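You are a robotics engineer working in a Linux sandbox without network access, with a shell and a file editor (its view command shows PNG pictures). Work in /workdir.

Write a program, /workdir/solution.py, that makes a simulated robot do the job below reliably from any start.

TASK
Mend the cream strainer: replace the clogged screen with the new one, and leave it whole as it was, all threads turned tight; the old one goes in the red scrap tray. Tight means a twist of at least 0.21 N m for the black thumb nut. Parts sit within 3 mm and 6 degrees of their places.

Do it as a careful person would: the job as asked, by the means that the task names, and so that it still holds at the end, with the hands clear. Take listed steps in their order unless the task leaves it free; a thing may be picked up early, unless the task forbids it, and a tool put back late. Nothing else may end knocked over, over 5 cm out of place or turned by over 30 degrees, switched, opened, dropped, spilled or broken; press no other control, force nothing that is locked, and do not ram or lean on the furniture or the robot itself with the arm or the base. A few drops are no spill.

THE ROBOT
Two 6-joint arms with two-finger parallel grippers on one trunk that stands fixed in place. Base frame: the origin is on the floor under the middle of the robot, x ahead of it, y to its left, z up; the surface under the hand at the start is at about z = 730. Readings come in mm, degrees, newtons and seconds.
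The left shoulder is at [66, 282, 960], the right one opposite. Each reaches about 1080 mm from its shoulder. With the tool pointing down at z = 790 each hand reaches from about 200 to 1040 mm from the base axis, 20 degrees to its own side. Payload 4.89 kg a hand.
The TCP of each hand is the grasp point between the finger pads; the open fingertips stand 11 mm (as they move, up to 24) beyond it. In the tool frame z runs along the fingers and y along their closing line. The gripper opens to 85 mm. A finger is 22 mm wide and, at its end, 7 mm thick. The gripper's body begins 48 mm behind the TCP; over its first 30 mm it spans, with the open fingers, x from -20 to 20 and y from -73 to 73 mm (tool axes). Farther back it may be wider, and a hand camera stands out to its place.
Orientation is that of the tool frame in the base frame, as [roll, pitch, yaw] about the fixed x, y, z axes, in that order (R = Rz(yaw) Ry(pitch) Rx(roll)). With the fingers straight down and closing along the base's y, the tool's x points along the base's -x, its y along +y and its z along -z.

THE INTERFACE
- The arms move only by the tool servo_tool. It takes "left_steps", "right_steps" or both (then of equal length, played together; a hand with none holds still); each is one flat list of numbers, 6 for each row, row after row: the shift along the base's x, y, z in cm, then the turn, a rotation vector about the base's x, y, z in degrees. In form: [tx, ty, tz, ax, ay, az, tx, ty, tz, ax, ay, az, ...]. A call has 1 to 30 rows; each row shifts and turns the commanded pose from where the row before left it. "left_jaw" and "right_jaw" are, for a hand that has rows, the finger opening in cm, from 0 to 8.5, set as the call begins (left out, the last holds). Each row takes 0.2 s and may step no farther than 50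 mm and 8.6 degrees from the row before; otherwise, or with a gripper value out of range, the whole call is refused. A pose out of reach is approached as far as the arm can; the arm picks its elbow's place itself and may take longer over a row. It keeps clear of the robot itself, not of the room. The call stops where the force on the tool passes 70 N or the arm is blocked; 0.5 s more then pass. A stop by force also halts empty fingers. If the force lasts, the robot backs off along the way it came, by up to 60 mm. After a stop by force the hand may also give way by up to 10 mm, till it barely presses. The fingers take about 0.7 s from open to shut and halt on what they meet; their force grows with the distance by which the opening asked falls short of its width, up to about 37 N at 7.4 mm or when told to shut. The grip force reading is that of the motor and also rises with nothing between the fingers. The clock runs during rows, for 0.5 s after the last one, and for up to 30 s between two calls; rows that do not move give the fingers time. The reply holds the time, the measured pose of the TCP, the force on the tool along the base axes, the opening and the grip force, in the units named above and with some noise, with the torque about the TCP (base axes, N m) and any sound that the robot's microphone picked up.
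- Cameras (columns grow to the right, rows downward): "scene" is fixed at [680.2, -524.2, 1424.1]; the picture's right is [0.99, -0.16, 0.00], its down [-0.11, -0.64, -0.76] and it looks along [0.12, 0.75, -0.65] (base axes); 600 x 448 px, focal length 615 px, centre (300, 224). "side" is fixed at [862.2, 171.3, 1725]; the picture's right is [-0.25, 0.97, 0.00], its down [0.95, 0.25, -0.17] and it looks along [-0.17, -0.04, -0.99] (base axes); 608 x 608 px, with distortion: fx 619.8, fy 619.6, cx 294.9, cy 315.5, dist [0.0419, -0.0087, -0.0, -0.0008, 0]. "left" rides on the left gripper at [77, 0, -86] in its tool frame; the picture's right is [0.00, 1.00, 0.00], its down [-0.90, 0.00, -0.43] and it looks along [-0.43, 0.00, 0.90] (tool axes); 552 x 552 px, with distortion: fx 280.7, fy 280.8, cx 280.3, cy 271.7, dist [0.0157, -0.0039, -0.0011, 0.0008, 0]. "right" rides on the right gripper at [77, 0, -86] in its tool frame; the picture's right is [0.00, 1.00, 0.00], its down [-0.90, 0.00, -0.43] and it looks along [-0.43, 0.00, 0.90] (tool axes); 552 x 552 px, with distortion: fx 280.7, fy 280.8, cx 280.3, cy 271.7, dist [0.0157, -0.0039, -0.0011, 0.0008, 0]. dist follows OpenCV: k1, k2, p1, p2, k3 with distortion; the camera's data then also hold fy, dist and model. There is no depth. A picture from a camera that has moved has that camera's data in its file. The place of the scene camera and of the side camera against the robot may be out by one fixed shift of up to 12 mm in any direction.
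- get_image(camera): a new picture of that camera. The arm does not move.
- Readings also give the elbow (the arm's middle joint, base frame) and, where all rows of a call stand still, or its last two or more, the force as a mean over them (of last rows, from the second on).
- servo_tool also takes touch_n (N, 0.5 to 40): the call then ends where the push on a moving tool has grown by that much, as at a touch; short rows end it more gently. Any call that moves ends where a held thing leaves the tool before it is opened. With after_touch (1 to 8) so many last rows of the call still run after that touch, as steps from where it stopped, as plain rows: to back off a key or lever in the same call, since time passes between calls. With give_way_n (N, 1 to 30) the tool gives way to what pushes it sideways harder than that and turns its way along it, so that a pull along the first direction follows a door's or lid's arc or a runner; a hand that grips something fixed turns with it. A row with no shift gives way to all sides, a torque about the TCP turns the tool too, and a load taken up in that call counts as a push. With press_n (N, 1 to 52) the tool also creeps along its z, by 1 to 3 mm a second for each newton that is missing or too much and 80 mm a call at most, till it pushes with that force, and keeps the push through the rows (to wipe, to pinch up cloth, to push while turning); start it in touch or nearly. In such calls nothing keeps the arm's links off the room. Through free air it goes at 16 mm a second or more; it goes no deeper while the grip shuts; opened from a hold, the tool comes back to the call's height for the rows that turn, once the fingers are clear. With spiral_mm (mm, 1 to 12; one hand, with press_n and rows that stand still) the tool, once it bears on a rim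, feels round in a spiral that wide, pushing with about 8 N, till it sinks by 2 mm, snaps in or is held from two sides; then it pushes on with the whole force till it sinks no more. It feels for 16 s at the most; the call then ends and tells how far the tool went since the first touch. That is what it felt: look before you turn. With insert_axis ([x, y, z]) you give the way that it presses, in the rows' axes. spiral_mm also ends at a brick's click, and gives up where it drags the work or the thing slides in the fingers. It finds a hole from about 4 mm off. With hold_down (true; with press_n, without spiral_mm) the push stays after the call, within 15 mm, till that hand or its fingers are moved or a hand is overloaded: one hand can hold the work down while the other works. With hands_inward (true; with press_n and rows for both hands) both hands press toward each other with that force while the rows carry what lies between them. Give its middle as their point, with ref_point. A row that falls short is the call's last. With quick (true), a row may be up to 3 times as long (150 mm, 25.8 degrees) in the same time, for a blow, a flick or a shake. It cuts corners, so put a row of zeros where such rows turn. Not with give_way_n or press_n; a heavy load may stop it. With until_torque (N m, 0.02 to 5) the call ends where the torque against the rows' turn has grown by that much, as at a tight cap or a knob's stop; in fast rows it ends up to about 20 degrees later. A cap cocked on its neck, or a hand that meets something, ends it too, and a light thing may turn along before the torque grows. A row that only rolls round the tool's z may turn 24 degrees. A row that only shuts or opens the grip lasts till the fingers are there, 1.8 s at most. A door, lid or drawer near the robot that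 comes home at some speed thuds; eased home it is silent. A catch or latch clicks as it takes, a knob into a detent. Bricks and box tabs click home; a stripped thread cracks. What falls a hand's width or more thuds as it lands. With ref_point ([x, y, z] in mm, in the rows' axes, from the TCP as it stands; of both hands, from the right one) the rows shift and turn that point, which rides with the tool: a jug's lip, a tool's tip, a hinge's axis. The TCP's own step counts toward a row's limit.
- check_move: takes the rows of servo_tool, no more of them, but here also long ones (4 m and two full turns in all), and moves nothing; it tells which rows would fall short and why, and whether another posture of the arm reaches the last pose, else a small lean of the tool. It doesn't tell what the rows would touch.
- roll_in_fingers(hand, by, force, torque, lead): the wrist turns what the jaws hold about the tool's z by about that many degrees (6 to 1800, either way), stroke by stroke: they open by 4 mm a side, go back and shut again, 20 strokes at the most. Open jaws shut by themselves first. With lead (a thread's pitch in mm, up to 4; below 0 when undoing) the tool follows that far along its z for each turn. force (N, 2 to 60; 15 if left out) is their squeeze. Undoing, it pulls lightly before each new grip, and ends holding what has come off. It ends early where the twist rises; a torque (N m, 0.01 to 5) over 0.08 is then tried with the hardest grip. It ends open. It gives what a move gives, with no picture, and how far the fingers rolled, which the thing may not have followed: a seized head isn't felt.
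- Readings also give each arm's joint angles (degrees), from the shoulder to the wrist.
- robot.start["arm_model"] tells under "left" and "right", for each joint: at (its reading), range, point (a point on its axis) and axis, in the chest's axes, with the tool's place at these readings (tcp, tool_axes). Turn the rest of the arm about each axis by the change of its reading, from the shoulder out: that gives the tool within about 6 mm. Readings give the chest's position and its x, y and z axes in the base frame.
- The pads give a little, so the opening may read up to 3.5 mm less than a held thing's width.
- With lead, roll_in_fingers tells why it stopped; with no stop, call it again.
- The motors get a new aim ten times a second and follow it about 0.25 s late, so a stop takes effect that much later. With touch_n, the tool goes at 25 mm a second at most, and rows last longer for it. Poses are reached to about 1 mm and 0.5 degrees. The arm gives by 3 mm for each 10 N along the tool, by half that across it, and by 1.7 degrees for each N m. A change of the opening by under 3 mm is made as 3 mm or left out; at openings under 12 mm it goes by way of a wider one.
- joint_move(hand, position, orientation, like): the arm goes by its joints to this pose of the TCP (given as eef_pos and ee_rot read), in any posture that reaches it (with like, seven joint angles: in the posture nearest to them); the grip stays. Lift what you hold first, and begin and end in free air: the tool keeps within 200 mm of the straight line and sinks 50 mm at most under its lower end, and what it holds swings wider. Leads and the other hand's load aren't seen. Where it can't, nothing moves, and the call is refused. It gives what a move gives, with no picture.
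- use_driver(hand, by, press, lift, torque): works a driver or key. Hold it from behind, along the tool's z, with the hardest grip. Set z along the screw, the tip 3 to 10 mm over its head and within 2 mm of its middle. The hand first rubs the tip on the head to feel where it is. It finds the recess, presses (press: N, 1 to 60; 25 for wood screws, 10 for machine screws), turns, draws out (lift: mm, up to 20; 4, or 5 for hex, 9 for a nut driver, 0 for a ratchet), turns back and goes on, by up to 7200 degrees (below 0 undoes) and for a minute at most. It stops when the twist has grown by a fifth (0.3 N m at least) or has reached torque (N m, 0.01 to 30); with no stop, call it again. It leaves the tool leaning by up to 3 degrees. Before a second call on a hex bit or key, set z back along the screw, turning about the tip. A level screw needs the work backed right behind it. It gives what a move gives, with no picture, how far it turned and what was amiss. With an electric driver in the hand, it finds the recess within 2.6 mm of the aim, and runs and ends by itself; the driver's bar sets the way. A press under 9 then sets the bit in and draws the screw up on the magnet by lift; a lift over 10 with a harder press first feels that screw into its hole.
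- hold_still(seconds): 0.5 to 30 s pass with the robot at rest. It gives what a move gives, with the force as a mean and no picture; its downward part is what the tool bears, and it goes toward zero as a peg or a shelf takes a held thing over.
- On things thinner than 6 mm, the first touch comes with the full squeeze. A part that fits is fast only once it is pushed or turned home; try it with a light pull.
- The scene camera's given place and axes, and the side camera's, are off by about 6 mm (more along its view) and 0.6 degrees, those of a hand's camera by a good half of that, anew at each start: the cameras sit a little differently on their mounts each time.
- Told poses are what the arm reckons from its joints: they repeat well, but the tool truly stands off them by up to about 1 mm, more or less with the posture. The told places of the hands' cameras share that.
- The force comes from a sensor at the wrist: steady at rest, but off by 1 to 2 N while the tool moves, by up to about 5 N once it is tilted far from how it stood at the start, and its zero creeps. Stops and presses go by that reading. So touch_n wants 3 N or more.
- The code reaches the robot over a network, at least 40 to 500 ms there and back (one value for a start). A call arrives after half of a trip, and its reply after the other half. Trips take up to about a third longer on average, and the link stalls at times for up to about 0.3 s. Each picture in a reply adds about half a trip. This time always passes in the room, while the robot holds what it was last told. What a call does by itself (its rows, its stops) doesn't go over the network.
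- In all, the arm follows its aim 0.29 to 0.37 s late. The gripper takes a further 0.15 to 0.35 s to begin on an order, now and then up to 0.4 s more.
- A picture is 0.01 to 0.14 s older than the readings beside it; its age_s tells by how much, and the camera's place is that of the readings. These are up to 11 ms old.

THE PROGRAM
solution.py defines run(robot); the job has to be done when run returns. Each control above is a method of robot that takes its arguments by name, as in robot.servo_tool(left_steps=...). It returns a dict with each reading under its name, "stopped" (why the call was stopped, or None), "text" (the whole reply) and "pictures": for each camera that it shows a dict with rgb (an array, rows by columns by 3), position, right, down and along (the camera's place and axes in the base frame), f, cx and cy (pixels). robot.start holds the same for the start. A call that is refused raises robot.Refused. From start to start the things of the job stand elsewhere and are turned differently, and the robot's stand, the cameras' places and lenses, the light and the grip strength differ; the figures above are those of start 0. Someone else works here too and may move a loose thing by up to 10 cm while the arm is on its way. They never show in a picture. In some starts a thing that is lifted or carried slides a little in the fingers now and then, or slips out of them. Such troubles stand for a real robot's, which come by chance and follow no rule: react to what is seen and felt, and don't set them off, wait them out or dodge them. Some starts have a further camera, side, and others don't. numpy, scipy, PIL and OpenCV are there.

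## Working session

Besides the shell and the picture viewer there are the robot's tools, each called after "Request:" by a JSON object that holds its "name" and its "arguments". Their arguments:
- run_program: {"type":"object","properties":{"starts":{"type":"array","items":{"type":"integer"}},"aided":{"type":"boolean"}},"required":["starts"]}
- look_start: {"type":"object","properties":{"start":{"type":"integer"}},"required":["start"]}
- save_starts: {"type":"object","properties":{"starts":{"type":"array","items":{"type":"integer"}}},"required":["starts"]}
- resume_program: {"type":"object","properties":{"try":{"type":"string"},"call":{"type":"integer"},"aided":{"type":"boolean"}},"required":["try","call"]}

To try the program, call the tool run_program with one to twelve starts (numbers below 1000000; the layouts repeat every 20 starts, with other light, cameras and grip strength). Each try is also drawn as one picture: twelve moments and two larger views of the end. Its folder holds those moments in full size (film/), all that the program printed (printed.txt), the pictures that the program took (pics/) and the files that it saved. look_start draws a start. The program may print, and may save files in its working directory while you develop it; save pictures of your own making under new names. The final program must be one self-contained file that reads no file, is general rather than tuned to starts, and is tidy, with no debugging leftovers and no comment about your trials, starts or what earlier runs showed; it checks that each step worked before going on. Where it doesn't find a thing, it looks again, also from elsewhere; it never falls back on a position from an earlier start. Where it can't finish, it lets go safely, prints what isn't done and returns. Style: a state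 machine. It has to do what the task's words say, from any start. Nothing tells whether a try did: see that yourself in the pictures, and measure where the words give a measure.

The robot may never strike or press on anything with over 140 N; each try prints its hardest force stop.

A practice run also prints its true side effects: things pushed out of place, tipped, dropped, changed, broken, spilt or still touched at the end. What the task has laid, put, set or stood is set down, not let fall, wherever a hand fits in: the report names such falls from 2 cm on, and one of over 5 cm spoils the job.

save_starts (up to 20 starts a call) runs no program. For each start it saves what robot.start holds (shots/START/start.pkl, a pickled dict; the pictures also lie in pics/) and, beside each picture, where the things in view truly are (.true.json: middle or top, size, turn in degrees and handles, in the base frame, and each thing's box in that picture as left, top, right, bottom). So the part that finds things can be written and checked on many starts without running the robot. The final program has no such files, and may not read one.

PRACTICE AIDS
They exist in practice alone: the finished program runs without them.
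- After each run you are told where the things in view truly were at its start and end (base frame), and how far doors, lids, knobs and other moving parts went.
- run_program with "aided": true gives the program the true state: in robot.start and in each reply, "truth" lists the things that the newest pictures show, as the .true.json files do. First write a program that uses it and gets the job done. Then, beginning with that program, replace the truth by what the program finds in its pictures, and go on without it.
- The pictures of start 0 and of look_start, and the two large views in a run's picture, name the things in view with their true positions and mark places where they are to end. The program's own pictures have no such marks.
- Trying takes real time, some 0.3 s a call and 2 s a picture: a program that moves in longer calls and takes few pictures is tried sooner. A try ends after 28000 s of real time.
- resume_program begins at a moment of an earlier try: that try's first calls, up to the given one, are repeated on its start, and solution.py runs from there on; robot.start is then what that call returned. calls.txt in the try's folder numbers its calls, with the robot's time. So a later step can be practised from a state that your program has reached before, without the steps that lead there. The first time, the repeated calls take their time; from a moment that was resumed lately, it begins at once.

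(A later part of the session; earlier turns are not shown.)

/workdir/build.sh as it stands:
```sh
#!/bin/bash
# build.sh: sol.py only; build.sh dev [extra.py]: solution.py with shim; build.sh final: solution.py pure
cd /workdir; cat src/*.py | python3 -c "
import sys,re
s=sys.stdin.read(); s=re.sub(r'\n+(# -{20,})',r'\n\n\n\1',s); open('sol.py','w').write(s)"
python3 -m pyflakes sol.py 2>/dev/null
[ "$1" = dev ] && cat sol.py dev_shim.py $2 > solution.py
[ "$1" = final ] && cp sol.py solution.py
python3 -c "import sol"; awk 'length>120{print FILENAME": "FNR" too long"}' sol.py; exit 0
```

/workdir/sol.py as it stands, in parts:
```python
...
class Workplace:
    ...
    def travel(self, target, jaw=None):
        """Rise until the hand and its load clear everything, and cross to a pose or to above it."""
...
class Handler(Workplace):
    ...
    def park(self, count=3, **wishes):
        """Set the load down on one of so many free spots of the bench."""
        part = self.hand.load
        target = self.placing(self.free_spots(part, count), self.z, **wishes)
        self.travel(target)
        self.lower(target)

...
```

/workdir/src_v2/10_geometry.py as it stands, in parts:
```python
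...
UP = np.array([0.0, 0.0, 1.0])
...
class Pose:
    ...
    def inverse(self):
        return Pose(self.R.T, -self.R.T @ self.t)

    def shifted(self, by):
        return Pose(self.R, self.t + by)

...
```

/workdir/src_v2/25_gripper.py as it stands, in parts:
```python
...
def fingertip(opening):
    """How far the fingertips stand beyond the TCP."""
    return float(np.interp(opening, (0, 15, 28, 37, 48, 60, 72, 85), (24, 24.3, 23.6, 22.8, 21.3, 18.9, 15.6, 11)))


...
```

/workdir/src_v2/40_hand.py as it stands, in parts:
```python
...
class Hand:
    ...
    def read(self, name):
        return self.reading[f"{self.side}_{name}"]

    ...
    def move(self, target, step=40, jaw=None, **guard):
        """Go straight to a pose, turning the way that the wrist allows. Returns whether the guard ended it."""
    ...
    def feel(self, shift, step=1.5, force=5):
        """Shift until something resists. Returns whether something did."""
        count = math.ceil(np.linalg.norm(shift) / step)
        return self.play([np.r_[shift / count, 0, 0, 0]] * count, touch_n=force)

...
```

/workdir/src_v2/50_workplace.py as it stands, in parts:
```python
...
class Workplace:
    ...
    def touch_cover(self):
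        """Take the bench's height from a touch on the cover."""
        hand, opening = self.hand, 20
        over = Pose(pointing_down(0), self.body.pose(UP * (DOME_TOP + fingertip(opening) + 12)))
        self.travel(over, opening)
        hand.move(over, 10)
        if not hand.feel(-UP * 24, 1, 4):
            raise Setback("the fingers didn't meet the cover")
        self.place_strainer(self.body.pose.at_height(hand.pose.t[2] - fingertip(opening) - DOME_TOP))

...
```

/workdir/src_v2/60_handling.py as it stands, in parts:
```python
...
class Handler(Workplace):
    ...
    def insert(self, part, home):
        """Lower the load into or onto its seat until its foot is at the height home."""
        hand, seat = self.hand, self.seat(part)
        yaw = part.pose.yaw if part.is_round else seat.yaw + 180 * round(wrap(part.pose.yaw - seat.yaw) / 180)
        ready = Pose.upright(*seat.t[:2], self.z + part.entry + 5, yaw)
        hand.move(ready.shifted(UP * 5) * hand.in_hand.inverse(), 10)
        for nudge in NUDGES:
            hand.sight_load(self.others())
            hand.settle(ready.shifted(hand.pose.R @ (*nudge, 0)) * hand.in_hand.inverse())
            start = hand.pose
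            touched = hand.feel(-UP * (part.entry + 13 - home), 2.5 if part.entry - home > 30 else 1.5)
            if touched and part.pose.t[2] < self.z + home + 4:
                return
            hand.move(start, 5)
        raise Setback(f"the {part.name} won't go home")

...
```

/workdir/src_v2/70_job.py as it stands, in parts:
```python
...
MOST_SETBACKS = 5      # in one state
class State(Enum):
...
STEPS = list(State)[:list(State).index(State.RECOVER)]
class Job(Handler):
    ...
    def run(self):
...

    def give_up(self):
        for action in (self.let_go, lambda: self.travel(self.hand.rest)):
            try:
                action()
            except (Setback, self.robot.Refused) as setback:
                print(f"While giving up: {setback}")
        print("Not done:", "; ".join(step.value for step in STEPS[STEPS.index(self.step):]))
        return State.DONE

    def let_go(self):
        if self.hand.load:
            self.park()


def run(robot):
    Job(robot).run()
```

```bash
cd /workdir && python3 - <<'E'
import re
p='src/50_workplace.py'; s=open(p).read()
s=s.replace("fingertip(opening) + 12)))","fingertip(opening) + 25)))").replace("hand.feel(-UP * 24, 1, 4)","hand.feel(-UP * 55, 1, 4)")
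open(p,'w').write(s)
p='src/60_handling.py'; s=open(p).read()
s=s.replace("""        hand.move(ready.shifted(UP * 5) * hand.in_hand.inverse(), 10)
""","""        slack = min((part.entry - home) / 2 + 0.5, 6)
        hand.move(ready.shifted(UP * 5) * hand.in_hand.inverse(), 10)
""").replace("self.z + home + 4:","self.z + home + slack:")
open(p,'w').write(s)
E
diff -r src src_v2; cat src/25_gripper.py src/30_vision.py src/35_bench.py; cat dev_shim.py
```

```text
diff -r src/50_workplace.py src_v2/50_workplace.py
208c208
<         over = Pose(pointing_down(0), self.body.pose(UP * (DOME_TOP + fingertip(opening) + 25)))
---
>         over = Pose(pointing_down(0), self.body.pose(UP * (DOME_TOP + fingertip(opening) + 12)))
211c211
<         if not hand.feel(-UP * 55, 1, 4):
---
>         if not hand.feel(-UP * 24, 1, 4):
diff -r src/60_handling.py src_v2/60_handling.py
224d223
<         slack = min((part.entry - home) / 2 + 0.5, 6)
231c230
<             if touched and part.pose.t[2] < self.z + home + slack:
---
>             if touched and part.pose.t[2] < self.z + home + 4:

# ---------------------------------------------------------------- the gripper

def pointing_down(yaw, lean=0):
    """Tool axes with the fingers down. At yaw 0 the camera is on the robot's side; a lean raises it."""
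    return rotation(UP * yaw) @ np.diag([-1.0, 1.0, -1.0]) @ rotation((0, lean, 0))


def tool_yaw(pose):
    return heading(pose.R[:, 1]) - 90


def way_out(tool):
    """The steepest direction in which the open fingers leave what lies between them."""
    return unit(UP - tool.R[2, 1] * tool.R[:, 1])


def fingertip(opening):
    """How far the fingertips stand beyond the TCP."""
    return float(np.interp(opening, (0, 15, 28, 37, 48, 60, 72, 85), (24, 24.3, 23.6, 22.8, 21.3, 18.9, 15.6, 11)))


def wide_for(width):
    """The opening with which the fingers pass over a width."""
    return min(width + 11, 85)


def gripper_blocks(opening):
    """Convex blocks (their corners, tool axes) that enclose the pads, their links and the palm."""
    tip, gap = fingertip(opening), opening / 2
    blocks = [box((-21, 21), (-45, 45), (-62, -48))]
    for side in (-1, 1):
        blocks.append(box((-11, 11), (side * gap, side * (gap + 8)), (tip - 38, tip)))
        blocks.append(box((-8, 8), (side * (gap + 6), side * (gap + 16)), (tip - 38, tip - 7)))
        blocks.append(np.hstack([box((-20, 20), (side * (gap + 1), side * (gap + 32)), (tip - 37,)),
                                 box((-20, 20), (side * 3, side * (gap / 2 + 54)), (-60,))]).reshape(8, 3))
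    return blocks


def lattice(block, spacing=7.0):
    """Points that fill a block, whose corners are in the order that box gives them."""
    grid = block.reshape(2, 2, 2, 3)
    counts = [math.ceil(np.linalg.norm(np.diff(grid, axis=i), axis=3).max() / spacing) + 1 for i in range(3)]
    weights = [np.linspace((1, 0), (0, 1), count) for count in counts]
    return np.einsum("ai,bj,ck,ijkx->abcx", *weights, grid).reshape(-1, 3)


@lru_cache
def gripper_points(opening):
    """Points spread through the gripper, its camera and the wrist (tool axes)."""
    housings = [box((45, 98), (-14, 14), (-114, -78)), box((-54, -40), (-20, 20), (-118, -82))]
    wrist = [(*xy, z) for xy in circle(45)[::2] for z in range(-80, -290, -15)]
    return np.vstack([lattice(block) for block in gripper_blocks(opening) + housings] + [wrist])

# ---------------------------------------------------------------- vision

FAINTEST_EDGE, CLEAR_EDGE = 0.008, 0.03     # change of shade per pixel
EDGE_DIRECTIONS = 8
NEAR_SPANS = (3, 2, 1.5, 1.5)               # how far, in pixels, each round of a fit looks for edges
MIDDLE_SPANS = (5, 4) + NEAR_SPANS
FAR_SPANS = (8, 7, 6) + MIDDLE_SPANS


def told_camera(picture):
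    axes = np.column_stack([picture[key] for key in ("right", "down", "along")])
    return Pose(Rotation.from_matrix(axes).as_matrix(), picture["position"])


class View:
    """An undistorted picture of a hand's camera, with the tool's pose as it was taken."""

    def __init__(self, picture, tool, mount, opening, bench_colour=None):
        self.tool, self.mount = tool, mount
        self.focal = np.array([picture["f"], picture.get("fy", picture["f"])])
        self.centre = np.array([picture["cx"], picture["cy"]])
        matrix = np.array([[self.focal[0], 0, self.centre[0]], [0, self.focal[1], self.centre[1]], [0, 0, 1]])
        raw = np.asarray(picture["rgb"], np.float32)
        self.size = np.array(raw.shape[1::-1])
        maps = cv2.initUndistortRectifyMap(matrix, np.array(picture.get("dist", np.zeros(5)), float), None, matrix,
                                           tuple(int(n) for n in self.size), cv2.CV_32FC1)
        self.rgb = cv2.remap(raw, *maps, cv2.INTER_CUBIC, borderMode=cv2.BORDER_REPLICATE).clip(0, 255)
        self.open = np.zeros(raw.shape[:2], np.uint8)
        self.open[6:-6, 6:-6] = 1
        for block in gripper_blocks(opening):
            self.paint(self.open, tool(block), 0)
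        if bench_colour is None:
            bench_colour = np.median(self.rgb[self.size[1] // 4:][self.open[self.size[1] // 4:] > 0], axis=0)
        self.bench_colour = bench_colour
        self.shade = cv2.GaussianBlur(np.sqrt((self.rgb + 10) / (bench_colour + 10)).astype(np.float32), (0, 0), 0.7)

    @property
    def camera(self):
        return self.tool * self.mount

    def pixels(self, points):
        """Where points given in the camera's axes fall in the picture."""
        return points[..., :2] / np.maximum(points[..., 2:], 1) * self.focal + self.centre - 0.5

    def project(self, points):
        return self.pixels(self.camera.inverse()(points))

    def on_level(self, pixels, z):
        """Where the rays of pixels meet a height."""
        camera = self.camera
        rays = np.c_[(pixels + 0.5 - self.centre) / self.focal, np.ones(len(pixels))] @ camera.R.T
        return camera.t + rays * (z - camera.t[2]) / np.minimum(rays[:, 2:], -0.01)

    def paint(self, mask, corners, value, border=3):
        """Fill the part of a mask that a convex body covers."""
        outline = cv2.convexHull(self.project(corners).round().astype(np.int32))
        cv2.fillConvexPoly(mask, outline, value)
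        cv2.polylines(mask, [outline], True, value, border)

    def cells(self, pixels):
        """Rows and columns of pixels; those outside fall on the closed border."""
        cells = np.clip(np.rint(pixels).astype(int), 0, self.size - 1)
        return cells[..., 1], cells[..., 0]

    def shows(self, points, others=()):
        """Which points (camera's axes) are hidden neither by the gripper nor by the other things."""
        shown, camera = self.open[self.cells(self.pixels(points))] > 0, self.camera
        for other in others:
            own_axes = other.pose.inverse() * camera
            shown &= ~other.shape.hides(own_axes(points), own_axes.t)
        return shown

    def sample(self, image, pixels):
        grid = pixels.astype(np.float32)
        return cv2.remap(image, grid[..., 0], grid[..., 1], cv2.INTER_CUBIC, borderMode=cv2.BORDER_REPLICATE)

    def edge_normals(self, seen_from, points, directions):
        """Pixels and unit normals of a shape's edges; seen_from is its pose in the camera's axes."""
        pixels = self.pixels(seen_from(points))
        along = unit(self.pixels(seen_from(points + directions)) - pixels + 1e-9)
        return pixels, np.c_[-along[:, 1], along[:, 0]]

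    def nearest_edges(self, pixels, normals, span):
        """For each pixel the offset along its normal to the likeliest edge, and how distinct that is."""
        steps = np.arange(-span - 1, span + 1.01, 0.5)
        line = pixels[:, None] + steps[None, :, None] * normals[:, None]
        sideways = np.c_[normals[:, 1], -normals[:, 0]][:, None]
        profile = sum(self.sample(self.shade, line + k * sideways) for k in (-1, 0, 1)) / 3
        slope = np.sqrt(np.mean((profile[:, 2:] - profile[:, :-2]) ** 2, axis=2))
        before, here, after = slope[:, :-2], slope[:, 1:-1], slope[:, 2:]
        peaks = (here >= before) & (here > after) & (here > FAINTEST_EDGE)
        merit = peaks * np.sqrt(here) * np.exp(-0.7 * (steps[2:-2] / span) ** 2)
        best = np.arange(len(pixels)), merit.argmax(axis=1)
        a, b, c = before[best], here[best], after[best]
        offsets = steps[2:-2][best[1]] + peaks[best] * 0.25 * (a - c) / np.minimum(a - 2 * b + c, -1e-9)
        return offsets, peaks[best] * np.minimum(b / CLEAR_EDGE, 1)

    @cached_property
    def edge_maps(self):
        """For each direction of the normal, how distinct an edge lies at or beside each pixel."""
        dx, dy = (cv2.Sobel(self.shade, cv2.CV_32F, i, 1 - i, scale=1 / 8) for i in (1, 0))
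        slopes = [np.sqrt(np.mean((dx * math.cos(a) + dy * math.sin(a)) ** 2, axis=2))
                  for a in np.arange(EDGE_DIRECTIONS) * np.pi / EDGE_DIRECTIONS]
        maps = [ramp(slope - 1.5 * slopes[i - EDGE_DIRECTIONS // 2], FAINTEST_EDGE / 2, CLEAR_EDGE * 0.7)
                for i, slope in enumerate(slopes)]
        return np.array([cv2.dilate(m, np.ones((3, 3), np.uint8)) for m in maps])

    @cached_property
    def tone_maps(self):
        """For each of TONES, how well each pixel has it."""
        colour = cv2.GaussianBlur(self.shade, (0, 0), 1.0) ** 2
        light = colour.mean(axis=2)
        reddish, yellowish = colour[..., 0] / colour[..., 1], colour[..., 1] / colour[..., 2]
        grey = ramp(np.maximum(np.abs(np.log(reddish)), np.abs(np.log(yellowish))), 0.3, 0.15)
        red = ramp(reddish / yellowish, 1.15, 1.35) * ramp(reddish, 1.25, 1.45)
        brown = ramp(reddish, 1.0, 1.1) * ramp(yellowish, 1.05, 1.2)
        return np.array([ramp(light, 0.6, 0.35), grey * ramp(light, 0.9, 0.65), grey * ramp(light, 0.4, 0.8),
                         brown, red, grey])

    @cached_property
    def plain(self):
        """The pixels that look like bare bench."""
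        smooth = cv2.GaussianBlur(self.shade.mean(axis=2), (0, 0), 1.0)
        slope = np.hypot(*(cv2.Sobel(smooth, cv2.CV_32F, i, 1 - i, scale=1 / 8) for i in (1, 0)))
        return ((slope < 0.012) & (smooth > 0.55) & (self.tone_maps[TONES.index("grey")] > 0.7)).astype(np.uint8)


def adjust(shape, views, seen_from, spread, spans, others=()):
    """Lay a shape's edges on those of the pictures.

    seen_from(x, view) is the shape's pose in that view's camera axes for the unknowns x, which are
    expected to be zero give or take spread. Returns x.
    """
    spread = np.asarray(spread, float)
    x, free = np.zeros(len(spread)), np.flatnonzero(spread)
    for span in spans:
        slopes, misses, strengths = [], [], []
        for view in views:
            pose = seen_from(x, view)
            points, directions = shape.edges(pose.inverse().t)
            shown = view.shows(pose(points), others)
            if shown.sum() < 8:
                continue
            points = points[shown]
            pixels, normals = view.edge_normals(pose, points, directions[shown])
            miss, strength = view.nearest_edges(pixels, normals, span)
            moved = [view.pixels(seen_from(x + 0.01 * np.eye(len(x))[i], view)(points)) for i in free]
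            slopes.append(np.column_stack([100 * np.sum((m - pixels) * normals, axis=1) for m in moved]))
            misses.append(miss)
            strengths.append(strength)
        if not slopes:
            break
        slope, miss, strength = np.vstack(slopes), np.concatenate(misses), np.concatenate(strengths)
        step = np.zeros(len(free))
        for _ in range(4):
            weight = strength / (1 + ((miss - slope @ step) / (span / 3)) ** 2) / (span / 2) ** 2
            normal = (slope.T * weight) @ slope + np.diag(spread[free] ** -2)
            step = np.linalg.solve(normal, (slope.T * weight) @ miss - x[free] / spread[free] ** 2)
        x[free] += step
    return x


def refine(shape, pose, views, spread, spans, others=()):
    """The pose near the given one that fits the pictures best."""
    def seen_from(x, view):
        return view.camera.inverse() * pose.nudged(x, shape.middle)

    return pose.nudged(adjust(shape, views, seen_from, spread, spans, others), shape.middle)


def agreement(shape, pose, views, others=()):
    """From 0 to 1, how well the pictures show the shape's edges and tones at this pose."""
    edges, tones, total = [], [], 0
    for view in views:
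        seen_from = view.camera.inverse() * pose
        eye = seen_from.inverse().t
        points, directions = shape.edges(eye)
        total += len(points) / len(views)
        shown = view.shows(seen_from(points), others)
        if shown.any():
            pixels, normals = view.edge_normals(seen_from, points[shown], directions[shown])
            miss, strength = view.nearest_edges(pixels, normals, 2)
            aligned = view.edge_maps[(direction_bins(normals), *view.cells(pixels))]
            edges += list((strength * np.minimum(aligned * 3, 1)) ** 0.5 * ramp(np.abs(miss), 1.5, 0.7))
        spots, wanted = shape.toned(eye, pose.R)
        shown = view.shows(seen_from(spots), others)
        tones += list(view.tone_maps[(wanted[shown], *view.cells(view.pixels(seen_from(spots[shown]))))])
    found = sum(edges) / max(len(edges), 0.4 * total * min(len(views), 3), 1)
    return found * min(1, 0.2 + np.mean(tones)) if tones else found


def ranked(shape, poses, views, others):
    """(agreement, pose) for each of the poses, best first."""
    return sorted(((agreement(shape, pose, views, others), pose) for pose in poses), key=lambda fit: -fit[0])


def direction_bins(normals):
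    return np.rint(np.arctan2(normals[:, 1], normals[:, 0]) / np.pi * EDGE_DIRECTIONS).astype(int) % EDGE_DIRECTIONS


def stand_outs(shape, view, orientations, level, near, radius, covered=()):
    """(merit, pose) of the best-looking poses on a level, by a sweep over one picture."""
    usable = view.open.copy()
    for corners in covered:
        view.paint(usable, corners, 0, 1)
    edge_maps = np.array([m - 0.6 * cv2.blur(m, (21, 21)) for m in view.edge_maps]) * usable
    tone_maps, to_camera, found = view.tone_maps * usable, view.camera.inverse(), []
    tile = np.mgrid[0:60:2.5, 0:60:2.5].reshape(2, -1).T

    def mean_at(maps, layers, points, shifts):
        cells = view.cells(view.pixels(points[None] + shifts[:, None]))
        return maps[(layers, *cells)].sum(axis=1) / np.maximum(usable[cells].sum(axis=1), 0.7 * len(points))

    for R in orientations:
        height = shape.resting(R, np.zeros(2), level)(shape.middle)[2]
        for corner in np.mgrid[0:view.size[0]:60, 0:view.size[1]:60].reshape(2, -1).T:
            places = view.on_level(corner + tile, height)
            places = places[(apart(places, near) < radius) & (view.open[view.cells(corner + tile)] > 0)]
            if not len(places):
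                continue
            seen_from = to_camera * shape.resting(R, places.mean(axis=0), level)
            eye, shifts = seen_from.inverse().t, (places - places.mean(axis=0)) @ to_camera.R.T
            spots, tones = shape.toned(eye, R)
            toned = mean_at(tone_maps, tones, seen_from(spots), shifts) if len(spots) else np.ones(len(places))
            likely = toned > 0.45
            if not likely.any():
                continue
            points, directions = shape.edges(eye, 130)
            bins = direction_bins(view.edge_normals(seen_from, points, directions)[1])
            merit = mean_at(edge_maps, bins, seen_from(points), shifts[likely]) * (0.2 + toned[likely])
            found.append((merit.max(), shape.resting(R, places[likely][merit.argmax()], level)))
    return found


def alike(shape, a, b):
    """Whether two poses are about the same, as far as pictures tell."""
    return np.linalg.norm(a(shape.middle) - b(shape.middle)) < 8 and angle_between(a.axis, b.axis) < 25


class Bench:
    """The bench's bare area. Whatever else stands on it is an obstacle that leans away as it rises."""

    CELL, HALF = 3.0, 170

    def __init__(self, views, strainer, known):
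        self.z = strainer.t[2]
        self.corner = strainer.t[:2] - self.CELL * self.HALF
        cells = np.moveaxis(np.mgrid[0:2 * self.HALF, 0:2 * self.HALF], 0, -1)
        self.grid = np.dstack([self.corner + self.CELL * cells, np.full(cells.shape[:2], self.z)])
        bare = self.distance_to(known) < 15
        for view in views:
            passable = view.plain.copy()
            for thing in known:
                for solid in thing.shape.solids:
                    view.paint(passable, thing.pose(solid.corners), 1, 15)
            seen = view.cells(view.project(self.grid))
            areas = ndimage.label(cv2.morphologyEx((passable & view.open)[seen], cv2.MORPH_OPEN, self.disc(15)))[0]
            bare |= (areas > 0) & (areas == areas[self.HALF, self.HALF]) & (view.plain[seen] > 0)
        bare = cv2.morphologyEx(bare.astype(np.uint8), cv2.MORPH_CLOSE, self.disc(7))
        self.room = self.CELL * (ndimage.distance_transform_edt(bare) - ndimage.distance_transform_edt(1 - bare))

    @staticmethod
    def disc(cells):
        return cv2.getStructuringElement(cv2.MORPH_ELLIPSE, (cells, cells))

    def cells(self, points):
        return np.clip(np.rint((points[..., :2] - self.corner) / self.CELL).astype(int), 0, 2 * self.HALF - 1)

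    def distance_to(self, things):
        """For each cell, how far it is from the nearest of these things, seen from above."""
        free = np.ones(self.grid.shape[:2], np.uint8)
        for thing in things:
            cv2.fillConvexPoly(free, cv2.convexHull(self.cells(thing.corners)[:, ::-1].astype(np.int32)), 0)
        return self.CELL * ndimage.distance_transform_edt(free)

    def margin(self, points, room=None):
        """How far points lie inside the bare area, or the values of another map at them."""
        cells = self.cells(points)
        return (self.room if room is None else room)[cells[..., 0], cells[..., 1]]

    def distance(self, points):
        return self.margin(points) + 0.6 * np.maximum(points[..., 2] - self.z - 15, 0)


# ======== dev shim (practice only) ========
import pickle as _pk, time as _time, traceback as _tb
_TN = {'first thumb nut': 'black thumb nut', 'second thumb nut': 'black thumb nut', 'cover': 'strainer cover', 'retainer': 'screen retainer',
       'new screen': 'new screen', 'clogged screen': 'clogged screen', 'scrap tray': 'red scrap tray', 'strainer': 'strainer cover'}
class _D: log = None; n = 0; truth = None; job = None; t = 0
def _log(*a): print(f'{_D.t:6.1f}', *a, file=_D.log, flush=True)
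def _r(v, k=1): return np.round(np.asarray(v, float), k).tolist()
def _true(thing, pose=None):
    pose = pose or thing.pose
    ts = [t for t in _D.truth or [] if t['name'] == _TN[thing.name]]
    if not ts or pose is None: return ''
    m = pose(thing.shape.middle); t = min(ts, key=lambda t: np.linalg.norm(np.array(t['centre']) - m))
    return f"ERR {_r(m - t['centre'])} tilt {pose.tilt:.0f}/{t['tilt']} yaw {wrap(pose.yaw):.1f}/{t['yaw']}"
class _Robot:
    def __init__(s, r): s._r = r; s.start = r.start; s.Refused = r.Refused; s.calls = 0
    def __getattr__(s, name):
        f = getattr(s._r, name)
        def g(**k):
            r = f(**k); s.calls += 1; _D.t = r.get('t', _D.t)
            if name == 'get_image':
                tr = r.get('truth'); _D.truth = tr['things'] if isinstance(tr, dict) else tr; _D.pic = r['pictures'][k['camera']]
            elif name == 'servo_tool':
                h = 'left' if 'left_steps' in k else 'right'; st = np.reshape(k[h + '_steps'], (-1, 6))
                snd = [l for l in r['text'].split('\n') if 'sound' in l.lower() or 'heard' in l.lower()]
                _log(' ', s.calls, h[0], len(st), _r(st.sum(0) * (10, 10, 10, 1, 1, 1)), {a: b for a, b in k.items() if 'steps' not in a} or '', '->', r[h + '_eef_pos'], r[h + '_ee_rot'], 'F', r[h + '_force'], 'Mz', r[h + '_moment'][2],
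                     'o', r[h + '_opening'], 'j7', r[h + '_joint angles'][-1], (r['stopped'] or '')[11:70], snd or '')
            return r
        return g
def _wrap(cls, name, after=None, before=None):
    f = getattr(cls, name)
    def g(self, *a, **k):
        if before: before(self, *a, **k)
        r = f(self, *a, **k)
        if after: after(self, r, *a, **k)
        return r
    setattr(cls, name, g)
def _looked(hand, view, *a, **k):
    p = dict(_D.pic); p['rgb'] = cv2.imencode('.png', p['rgb'])[1]; J = _D.job
    _pk.dump(dict(pic=p, truth=_D.truth, hand=hand.side, opening=hand.opening, tool=(view.tool.R, view.tool.t), mount=(hand.mount.R, hand.mount.t), colour=view.bench_colour,
                  load=hand.load and hand.load.name, things={t.name: (t.pose.R, t.pose.t) for t in J.things if t.pose}), open(f'v{_D.n:03d}.pkl', 'wb'))
    view.n = _D.n; _D.n += 1
_wrap(Hand, 'look', _looked)
_agreement = agreement
_D.scores = []
def agreement(*a, **k):
    s = _agreement(*a, **k); _D.scores.append(round(float(s), 2)); return s
def _clear(*a, **k): _D.scores = []
_wrap(Workplace, 'confirm', lambda s, r, thing, *a: _log('CONFIRM', _D.n - 1, thing.name, _D.scores, _true(thing)), _clear)
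def _far(thing, r): return [round(float(a), 2) for a, p in r if np.linalg.norm(p(thing.shape.middle) - r[0][1](thing.shape.middle)) > 8][:2]
_wrap(Workplace, 'sightings', lambda s, r, thing, views, *a: _log('PICK', [v.n for v in views], thing.name, *((round(float(r[0][0]), 2), _far(thing, r), _r(r[0][1](thing.shape.middle), 0), _true(thing, r[0][1])) if r else ('none', max(_D.scores, default=0)))), _clear)
_wrap(Handler, 'approach', None, lambda s, part, g, w: part.pose.tilt > 6 and _log('GRASP', part.name, 'lean', round(180 - g.tilt), 'w', w, 'cost', round(s.crowding(g, w, part)), 'rights', s.rights(part, g)))
_wrap(Workplace, 'calibrate', lambda s, r, *a, **k: _log('CALIB', s.hand.side, _D.scores, _r(s.body.pose.t, 2), round(s.body.pose.yaw, 2), 'mount', _r(s.hand.mount.t - s.hand.told_mount.t), _true(s.cover)), _clear)
_wrap(Hand, 'sight_load', lambda s, r, *a: _log('SIGHT', _D.n - 1, s.load.name, [max(_D.scores)], 'in_hand', _r(s.in_hand.t), _true(s.load)), _clear)
_wrap(Job, 'note', None, lambda s, e: _log('SETBACK', e, _D.scores[-2:], 'view', _D.n - 1, getattr(e, 'lost', None) and _true(e.lost)))
_wrap(Handler, 'insert', lambda s, r, part, home: _log('HOME', part.name, _r(part.pose.t[2] - s.z - home)))
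_wrap(Handler, 'lower', lambda s, r, target: _log('DOWN', _r(s.hand.pose.t - target.t)))
def _spun(hand, r, angle, step=22, **k):
    if step < 2 or (r and 'until_torque' in k):
        hand.robot.get_image(camera=hand.side); _log('TWIST', 'slow' if step < 2 else 'fast', r, 'Mz', hand.read('moment')[2], 'grip', hand.read('finger_force'), _true(hand.load)[-6:])
_wrap(Hand, 'spin', _spun)
for _s in State:
    if _s is not State.DONE: _wrap(Job, _s.name.lower(), None, lambda s, _n=_s.name: _log('STATE', _n))
def run(robot):
    _D.log = open('log.txt', 'w'); r = _Robot(robot); t0 = _time.time()
    if 'START' in globals(): r.start = _pk.load(open(f'/workdir/shots/{START}/start.pkl', 'rb'))
    _D.job = Job(r)
    if 'START' in globals():
        now = robot.hold_still(seconds=0.5)
        for h in _D.job.hands: h.reading = now
    try: DEV(_D.job) if 'DEV' in globals() else _D.job.run()
    except Exception: print(_tb.format_exc()[-900:])
    print('sim', _D.t, 'real', round(_time.time() - t0), 'pics', _D.n)
```

```bash
cd /workdir && python3 - <<'E'
p='src/70_job.py'; s=open(p).read()
old=s[s.index("    def give_up(self):"):s.index("def run(robot):")]
new='''    def give_up(self):
        for _ in range(MOST_SETBACKS):
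            try:
                if self.hand.load:
                    self.park()
                self.travel(self.hand.rest)
                break
            except (Setback, self.robot.Refused) as setback:
                print(f"While giving up: {setback}")
        print("Not done:", "; ".join(step.value for step in STEPS[STEPS.index(self.step):]))
        return State.DONE


'''
s=s.replace(old,new)
open(p,'w').write(s)
E
./build.sh final; cmp sol.py solution.py && wc -l solution.py && grep -n "open(\|pickle\|truth\|print(" solution.py
```

```text
1573 solution.py
1433:        print(f"Setback in '{self.step.value}': {setback}")
1548:        print("The strainer is mended, and the clogged screen is in the scrap tray.")
1567:                print(f"While giving up: {setback}")
1568:        print("Not done:", "; ".join(step.value for step in STEPS[STEPS.index(self.step):]))
```

Request:
{"name": "run_program", "arguments": {"starts": [134,135,136,137,138,139]}}

```text
start 134: the program ran to its end; ended at 858 s after 389 calls; force stops 0; side effects: none; picture: runs/021_start134/film.png
truly, at the start (base frame, mm): new screen middle [597.0, 159.0, 765.0], turned -135.0 degrees; strainer cover middle [700.0, 55.0, 825.0], turned -90.0 degrees; black thumb nut middle [700.0, 113.0, 832.0], turned -90.0 degrees; black thumb nut middle [700.0, -3.0, 832.0], turned -90.0 degrees; scrap top [770.0, -72.0, 734.0], turned 92.0 degrees; blue eye shadow middle [615.0, 404.0, 734.0], turned -90.0 degrees; brown eye shadow middle [677.0, 404.0, 734.0], turned -90.0 degrees; grey eye shadow middle [615.0, 461.0, 734.0], turned -90.0 degrees; cream eye shadow middle [677.0, 461.0, 734.0], turned -90.0 degrees; green eye shadow middle [739.0, 404.0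, 734.0], turned -90.0 degrees; gold eye shadow middle [615.0, 518.0, 734.0], turned -90.0 degrees; pink mould sleeve middle [650.0, -330.0, 752.0], turned -90.0 degrees; orange eye shadow middle [739.0, 461.0, 734.0], turned -90.0 degrees; black eye shadow middle [677.0, 518.0, 734.0], turned -90.0 degrees; blue mould sleeve middle [700.0, -330.0, 752.0], turned -90.0 degrees; filling plate middle [565.0, -363.0, 737.0], turned -90.0 degrees
truly, at the end (base frame, mm): new screen middle [700.0, 55.0, 787.0], turned -62.0 degrees; strainer cover middle [700.0, 55.0, 825.0], turned -90.0 degrees; black thumb nut middle [700.0, 113.0, 832.0], turned -108.0 degrees; black thumb nut middle [700.0, -3.0, 832.0], turned 170.0 degrees; clogged screen middle [768.0, -74.0, 769.0], turned -90.0 degrees; scrap top [770.0, -72.0, 734.0], turned 92.0 degrees; filling plate middle [565.0, -363.0, 737.0], turned -90.0 degrees; blue eye shadow middle [615.0, 404.0, 734.0], turned -90.0 degrees; pink mould sleeve middle [650.0, -430.0, 752.0], turned -90.0 degrees; blue mould sleeve middle [650.0, -380.0, 752.0], turned -90.0 degrees; pink mould sleeve middle [650.0, -330.0, 752.0], turned -90.0 degrees; blue mould sleeve middle [700.0, -430.0, 752.0], turned -90.0 degrees; pink mould sleeve middle [700.0, -380.0, 752.0], turned -90.0 degrees; brown eye shadow middle [677.0, 404.0, 734.0], turned -90.0 degrees; drip pan middle [568.0, -615.0, 735.0], turned -90.0 degrees; blue mould sleeve middle [700.0, -330.0, 752.0], turned -90.0 degrees
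The strainer is mended, and the clogged screen is in the scrap tray.

start 135: the program ran to its end; ended at 919 s after 400 calls; force stops 0; side effects: none; picture: runs/021_start135/film.png
truly, at the start (base frame, mm): new screen middle [567.0, 186.0, 765.0], turned 72.0 degrees; strainer cover middle [650.0, 5.0, 825.0], turned -90.0 degrees; black thumb nut middle [650.0, 63.0, 832.0], turned -90.0 degrees; black thumb nut middle [650.0, -53.0, 832.0], turned -90.0 degrees; scrap top [647.0, -141.0, 734.0], turned -92.0 degrees; blue eye shadow middle [565.0, 354.0, 734.0], turned -90.0 degrees; brown eye shadow middle [627.0, 354.0, 734.0], turned -90.0 degrees; grey eye shadow middle [565.0, 411.0, 734.0], turned -90.0 degrees; green eye shadow middle [689.0, 354.0, 734.0], turned -90.0 degrees; pink mould sleeve middle [600.0, -380.0, 752.0], turned -90.0 degrees; cream eye shadow middle [627.0, 411.0, 734.0], turned -90.0 degrees; blue mould sleeve middle [650.0, -380.0, 752.0], turned -90.0 degrees; dial thermometer middle [699.0, -431.0, 763.0], turned -90.0 degrees; blue mould sleeve middle [600.0, -430.0, 752.0], turned -90.0 degrees; gold eye shadow middle [565.0, 468.0, 734.0], turned -90.0 degrees; orange eye shadow middle [689.0, 411.0, 734.0], turned -90.0 degrees
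truly, at the end (base frame, mm): new screen middle [651.0, 4.0, 787.0], turned 147.0 degrees; strainer cover middle [650.0, 5.0, 825.0], turned -90.0 degrees; black thumb nut middle [650.0, 63.0, 832.0], turned -95.0 degrees; black thumb nut middle [650.0, -53.0, 832.0], turned 170.0 degrees; clogged screen middle [646.0, -140.0, 769.0], turned -90.0 degrees; scrap top [647.0, -141.0, 734.0], turned -92.0 degrees; filling plate middle [515.0, -413.0, 737.0], turned -90.0 degrees; blue mould sleeve middle [600.0, -430.0, 752.0], turned -90.0 degrees; pink mould sleeve middle [600.0, -380.0, 752.0], turned -90.0 degrees; grey eye shadow middle [565.0, 411.0, 734.0], turned -90.0 degrees; pink mould sleeve middle [600.0, -480.0, 752.0], turned -90.0 degrees; gold eye shadow middle [565.0, 468.0, 734.0], turned -90.0 degrees; blue eye shadow middle [565.0, 354.0, 734.0], turned -90.0 degrees; pink eye shadow middle [565.0, 525.0, 734.0], turned -90.0 degrees; pink mould sleeve middle [650.0, -430.0, 752.0], turned -90.0 degrees; blue mould sleeve middle [650.0, -380.0, 752.0], turned -90.0 degrees
The strainer is mended, and the clogged screen is in the scrap tray.

start 136: the program ran to its end; ended at 1091 s after 451 calls; force stops 0; side effects: none; picture: runs/021_start136/film.png
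truly, at the start (base frame, mm): new screen middle [734.0, 130.0, 765.0], turned 25.0 degrees; strainer cover middle [650.0, 5.0, 825.0], turned -90.0 degrees; black thumb nut middle [650.0, 63.0, 832.0], turned -90.0 degrees; black thumb nut middle [650.0, -53.0, 832.0], turned -90.0 degrees; scrap top [681.0, -115.0, 734.0], turned -173.0 degrees; pink mould sleeve middle [600.0, -380.0, 752.0], turned -90.0 degrees; blue mould sleeve middle [650.0, -380.0, 752.0], turned -90.0 degrees; dial thermometer middle [699.0, -431.0, 763.0], turned -90.0 degrees; blue mould sleeve middle [600.0, -430.0, 752.0], turned -90.0 degrees; pink mould sleeve middle [650.0, -430.0, 752.0], turned -90.0 degrees; filling plate middle [515.0, -413.0, 737.0], turned -90.0 degrees; sleeve rack middle [650.0, -430.0, 741.0], turned -90.0 degrees; pink mould sleeve middle [600.0, -480.0, 752.0], turned -90.0 degrees; blue mould sleeve middle [650.0, -480.0, 752.0], turned -90.0 degrees; blue eye shadow middle [565.0, 354.0, 734.0], turned -90.0 degrees; red scrap tray middle [681.0, -115.0, 745.0], turned -173.0 degrees
truly, at the end (base frame, mm): new screen middle [651.0, 4.0, 787.0], turned 103.0 degrees; strainer cover middle [650.0, 4.0, 825.0], turned -90.0 degrees; black thumb nut middle [650.0, 63.0, 832.0], turned -100.0 degrees; black thumb nut middle [650.0, -53.0, 832.0], turned 114.0 degrees; clogged screen middle [681.0, -116.0, 769.0], turned -90.0 degrees; scrap top [681.0, -115.0, 734.0], turned -173.0 degrees; filling plate middle [515.0, -413.0, 737.0], turned -90.0 degrees; blue mould sleeve middle [600.0, -430.0, 752.0], turned -90.0 degrees; pink mould sleeve middle [600.0, -380.0, 752.0], turned -90.0 degrees; grey eye shadow middle [565.0, 411.0, 734.0], turned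 -90.0 degrees; pink mould sleeve middle [600.0, -480.0, 752.0], turned -90.0 degrees; gold eye shadow middle [565.0, 468.0, 734.0], turned -90.0 degrees; blue eye shadow middle [565.0, 354.0, 734.0], turned -90.0 degrees; pink eye shadow middle [565.0, 525.0, 734.0], turned -90.0 degrees; pink mould sleeve middle [650.0, -430.0, 752.0], turned -90.0 degrees; blue mould sleeve middle [650.0, -380.0, 752.0], turned -90.0 degrees
The strainer is mended, and the clogged screen is in the scrap tray.

start 137: the program ran to its end; ended at 877 s after 386 calls; force stops 0; side effects: none; picture: runs/021_start137/film.png
truly, at the start (base frame, mm): new screen middle [679.0, 314.0, 765.0], turned 88.0 degrees; strainer cover middle [700.0, 105.0, 825.0], turned -90.0 degrees; black thumb nut middle [700.0, 163.0, 832.0], turned -90.0 degrees; black thumb nut middle [700.0, 47.0, 832.0], turned -90.0 degrees; scrap top [745.0, -18.0, 734.0], turned 2.0 degrees; blue eye shadow middle [615.0, 454.0, 734.0], turned -90.0 degrees; brown eye shadow middle [677.0, 454.0, 734.0], turned -90.0 degrees; grey eye shadow middle [615.0, 511.0, 734.0], turned -90.0 degrees; cream eye shadow middle [677.0, 511.0, 734.0], turned -90.0 degrees; gold eye shadow middle [615.0, 568.0, 734.0], turned -90.0 degrees; green eye shadow middle [739.0, 454.0, 734.0], turned -90.0 degrees; black eye shadow middle [677.0, 568.0, 734.0], turned -90.0 degrees; orange eye shadow middle [739.0, 511.0, 734.0], turned -90.0 degrees; pink eye shadow middle [615.0, 625.0, 734.0], turned -90.0 degrees; pink mould sleeve middle [650.0, -280.0, 752.0], turned -90.0 degrees; teal eye shadow middle [739.0, 568.0, 734.0], turned -90.0 degrees
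truly, at the end (base frame, mm): new screen middle [700.0, 105.0, 787.0], turned 152.0 degrees; strainer cover middle [701.0, 105.0, 825.0], turned -90.0 degrees; black thumb nut middle [700.0, 163.0, 832.0], turned -104.0 degrees; black thumb nut middle [700.0, 47.0, 832.0], turned 172.0 degrees; clogged screen middle [744.0, -20.0, 769.0], turned -90.0 degrees; scrap top [745.0, -18.0, 734.0], turned 2.0 degrees; filling plate middle [565.0, -313.0, 737.0], turned -90.0 degrees; blue eye shadow middle [615.0, 454.0, 734.0], turned -90.0 degrees; grey eye shadow middle [615.0, 511.0, 734.0], turned -90.0 degrees; blue mould sleeve middle [650.0, -330.0, 752.0], turned -90.0 degrees; drip pan middle [568.0, -565.0, 735.0], turned -90.0 degrees; pink mould sleeve middle [650.0, -280.0, 752.0], turned -90.0 degrees; gold eye shadow middle [615.0, 568.0, 734.0], turned -90.0 degrees; blue mould sleeve middle [700.0, -380.0, 752.0], turned -90.0 degrees; brown eye shadow middle [677.0, 454.0, 734.0], turned -90.0 degrees; cream eye shadow middle [677.0, 511.0, 734.0], turned -90.0 degrees
The strainer is mended, and the clogged screen is in the scrap tray.

start 138: the program ran to its end; ended at 872 s after 399 calls; force stops 0; side effects: none; picture: runs/021_start138/film.png
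truly, at the start (base frame, mm): new screen middle [564.0, -88.0, 765.0], turned 41.0 degrees; strainer cover middle [650.0, 5.0, 825.0], turned -90.0 degrees; black thumb nut middle [650.0, 63.0, 832.0], turned -90.0 degrees; black thumb nut middle [650.0, -53.0, 832.0], turned -90.0 degrees; scrap top [731.0, -105.0, 734.0], turned 18.0 degrees; blue mould sleeve middle [650.0, -380.0, 752.0], turned -90.0 degrees; pink mould sleeve middle [600.0, -380.0, 752.0], turned -90.0 degrees; dial thermometer middle [699.0, -431.0, 763.0], turned -90.0 degrees; blue eye shadow middle [565.0, 354.0, 734.0], turned -90.0 degrees; red scrap tray middle [731.0, -105.0, 745.0], turned 18.0 degrees; brown eye shadow middle [627.0, 354.0, 734.0], turned -90.0 degrees; pink mould sleeve middle [650.0, -430.0, 752.0], turned -90.0 degrees; blue mould sleeve middle [600.0, -430.0, 752.0], turned -90.0 degrees; sleeve rack middle [650.0, -430.0, 741.0], turned -90.0 degrees; grey eye shadow middle [565.0, 411.0, 734.0], turned -90.0 degrees; green eye shadow middle [689.0, 354.0, 734.0], turned -90.0 degrees
truly, at the end (base frame, mm): new screen middle [650.0, 5.0, 787.0], turned 133.0 degrees; strainer cover middle [651.0, 5.0, 825.0], turned -90.0 degrees; black thumb nut middle [650.0, 63.0, 832.0], turned -95.0 degrees; black thumb nut middle [650.0, -53.0, 832.0], turned 171.0 degrees; clogged screen middle [730.0, -104.0, 769.0], turned -96.0 degrees; scrap top [731.0, -105.0, 734.0], turned 18.0 degrees; filling plate middle [515.0, -413.0, 737.0], turned -90.0 degrees; blue mould sleeve middle [600.0, -430.0, 752.0], turned -90.0 degrees; pink mould sleeve middle [600.0, -380.0, 752.0], turned -90.0 degrees; pink mould sleeve middle [600.0, -480.0, 752.0], turned -90.0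 degrees; grey eye shadow middle [565.0, 411.0, 734.0], turned -90.0 degrees; gold eye shadow middle [565.0, 468.0, 734.0], turned -90.0 degrees; blue eye shadow middle [565.0, 354.0, 734.0], turned -90.0 degrees; pink eye shadow middle [565.0, 525.0, 734.0], turned -90.0 degrees; pink mould sleeve middle [650.0, -430.0, 752.0], turned -90.0 degrees; blue mould sleeve middle [650.0, -380.0, 752.0], turned -90.0 degrees
The strainer is mended, and the clogged screen is in the scrap tray.

start 139: the program ran to its end; ended at 866 s after 390 calls; force stops 0; side effects: none; picture: runs/021_start139/film.png
truly, at the start (base frame, mm): new screen middle [666.0, 193.0, 765.0], turned -49.0 degrees; strainer cover middle [700.0, 55.0, 825.0], turned -90.0 degrees; black thumb nut middle [700.0, 113.0, 832.0], turned -90.0 degrees; black thumb nut middle [700.0, -3.0, 832.0], turned -90.0 degrees; scrap top [760.0, -145.0, 734.0], turned -90.0 degrees; pink mould sleeve middle [650.0, -330.0, 752.0], turned -90.0 degrees; blue eye shadow middle [615.0, 404.0, 734.0], turned -90.0 degrees; filling plate middle [565.0, -363.0, 737.0], turned -90.0 degrees; blue mould sleeve middle [700.0, -330.0, 752.0], turned -90.0 degrees; red scrap tray middle [760.0, -145.0, 745.0], turned -90.0 degrees; blue mould sleeve middle [650.0, -380.0, 752.0], turned -90.0 degrees; brown eye shadow middle [677.0, 404.0, 734.0], turned -90.0 degrees; grey eye shadow middle [615.0, 461.0, 734.0], turned -90.0 degrees; dial thermometer middle [749.0, -381.0, 763.0], turned -90.0 degrees; pink mould sleeve middle [700.0, -380.0, 752.0], turned -90.0 degrees
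truly, at the end (base frame, mm): new screen middle [701.0, 55.0, 787.0], turned -108.0 degrees; strainer cover middle [701.0, 55.0, 825.0], turned -90.0 degrees; black thumb nut middle [700.0, 113.0, 832.0], turned -17.0 degrees; black thumb nut middle [700.0, -3.0, 832.0], turned 174.0 degrees; clogged screen middle [758.0, -144.0, 769.0], turned -110.0 degrees; scrap top [760.0, -145.0, 734.0], turned -90.0 degrees; filling plate middle [565.0, -363.0, 737.0], turned -90.0 degrees; blue eye shadow middle [615.0, 404.0, 734.0], turned -90.0 degrees; pink mould sleeve middle [650.0, -430.0, 752.0], turned -90.0 degrees; grey eye shadow middle [615.0, 461.0, 734.0], turned -90.0 degrees; blue mould sleeve middle [650.0, -380.0, 752.0], turned -90.0 degrees; pink mould sleeve middle [650.0, -330.0, 752.0], turned -90.0 degrees; gold eye shadow middle [615.0, 518.0, 734.0], turned -90.0 degrees; blue mould sleeve middle [700.0, -430.0, 752.0], turned -90.0 degrees; pink eye shadow middle [615.0, 575.0, 734.0], turned -90.0 degrees; pink mould sleeve middle [700.0, -380.0, 752.0], turned -90.0 degrees
The strainer is mended, and the clogged screen is in the scrap tray.
```

```bash
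cd /workdir && ls runs/021_start139 | head; tail -42 runs/021_start139/calls.txt | cut -c1-260; grep -h TWIST runs/020_start*/log.txt | head -40
```

```text
calls.txt
film
film.png
pics
printed.txt
solution.py
349 773.5 s servo_tool
350 778.2 s servo_tool
351 779.8 s servo_tool
352 781.1 s servo_tool
353 786.5 s servo_tool
354 787.7 s servo_tool
355 787.8 s get_image
356 790.2 s servo_tool
357 790.3 s get_image
358 792.5 s servo_tool
359 793.8 s servo_tool
360 799.8 s servo_tool
361 801.1 s servo_tool
362 802.3 s servo_tool
363 803.9 s servo_tool
364 809.8 s servo_tool
365 811.1 s servo_tool
366 812.5 s servo_tool
367 816.1 s servo_tool
368 817.2 s servo_tool
369 817.3 s get_image
370 819.7 s servo_tool
371 819.8 s get_image
372 821.2 s servo_tool
373 823.4 s servo_tool
374 824.9 s servo_tool
375 832.5 s servo_tool
376 833.8 s servo_tool
377 835.0 s servo_tool
378 836.5 s servo_tool
379 843.7 s servo_tool
380 846.1 s servo_tool
381 847.4 s servo_tool
382 851.2 s servo_tool
383 851.3 s get_image
384 855.0 s servo_tool
385 855.1 s get_image
386 858.6 s servo_tool
387 858.7 s get_image
388 862.1 s servo_tool
389 862.2 s get_image
390 866.4 s servo_tool
 696.0 TWIST fast True Mz -0.21 grip 34.2 9/-7.0
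 819.9 TWIST fast True Mz -0.11 grip 35.3 -165.0
 844.6 TWIST slow False Mz 0.48 grip 35.5 /175.0
 854.6 TWIST slow False Mz 0.31 grip 35.6 /171.0
 879.5 TWIST slow False Mz 0.46 grip 35.6 /-20.0
 890.3 TWIST slow False Mz 0.53 grip 35.8 /-22.0
 665.3 TWIST fast True Mz -0.2 grip 44.9 7/-7.0
 923.2 TWIST fast True Mz -0.21 grip 44.6 -126.0
 945.9 TWIST slow False Mz 0.41 grip 46.7 -144.0
 956.6 TWIST slow False Mz 0.4 grip 46.8 -145.0
 978.7 TWIST slow False Mz 0.48 grip 46.1 /-22.0
 989.1 TWIST slow False Mz 0.53 grip 45.7 /-23.0
 773.2 TWIST fast True Mz -0.15 grip 41.3 8/-9.0
 895.8 TWIST fast True Mz -0.12 grip 43.7 -171.0
 918.2 TWIST slow False Mz 0.49 grip 42.0 /171.0
 928.5 TWIST slow False Mz 0.14 grip 43.7 /164.0
 949.9 TWIST slow False Mz 0.53 grip 43.9 /-26.0
 960.2 TWIST slow False Mz 0.59 grip 42.8 /-28.0
 741.0 TWIST fast True Mz -0.15 grip 39.1 /-76.0
 865.6 TWIST fast True Mz -0.14 grip 38.6 -176.0
 891.9 TWIST slow False Mz 0.31 grip 38.9 /168.0
 902.9 TWIST slow False Mz 0.35 grip 38.8 /164.0
 927.9 TWIST slow False Mz 0.24 grip 36.3 /-87.0
 938.9 TWIST slow False Mz 0.21 grip 38.3 /-92.0
 951.0 TWIST slow False Mz 0.31 grip 38.9 /-94.0
 963.0 TWIST slow False Mz 0.29 grip 38.5 /-95.0
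 674.2 TWIST fast True Mz -0.27 grip 38.2 9/91.0
 786.2 TWIST fast True Mz -0.14 grip 37.5 /178.0
 810.2 TWIST slow False Mz 0.45 grip 40.0 /159.0
 821.0 TWIST slow False Mz 0.46 grip 39.8 /157.0
 844.1 TWIST slow False Mz 0.41 grip 39.7 8/79.0
 855.6 TWIST slow False Mz 0.45 grip 39.5 0/77.0
 679.0 TWIST fast True Mz -0.21 grip 44.3 /-80.0
 801.0 TWIST fast True Mz -0.12 grip 44.0 /136.0
 824.2 TWIST slow False Mz 0.48 grip 42.7 /115.0
 834.1 TWIST slow False Mz 0.19 grip 43.1 /110.0
 854.9 TWIST slow False Mz 0.35 grip 43.4 /-88.0
 864.8 TWIST slow False Mz 0.1 grip 43.9 /-95.0
```

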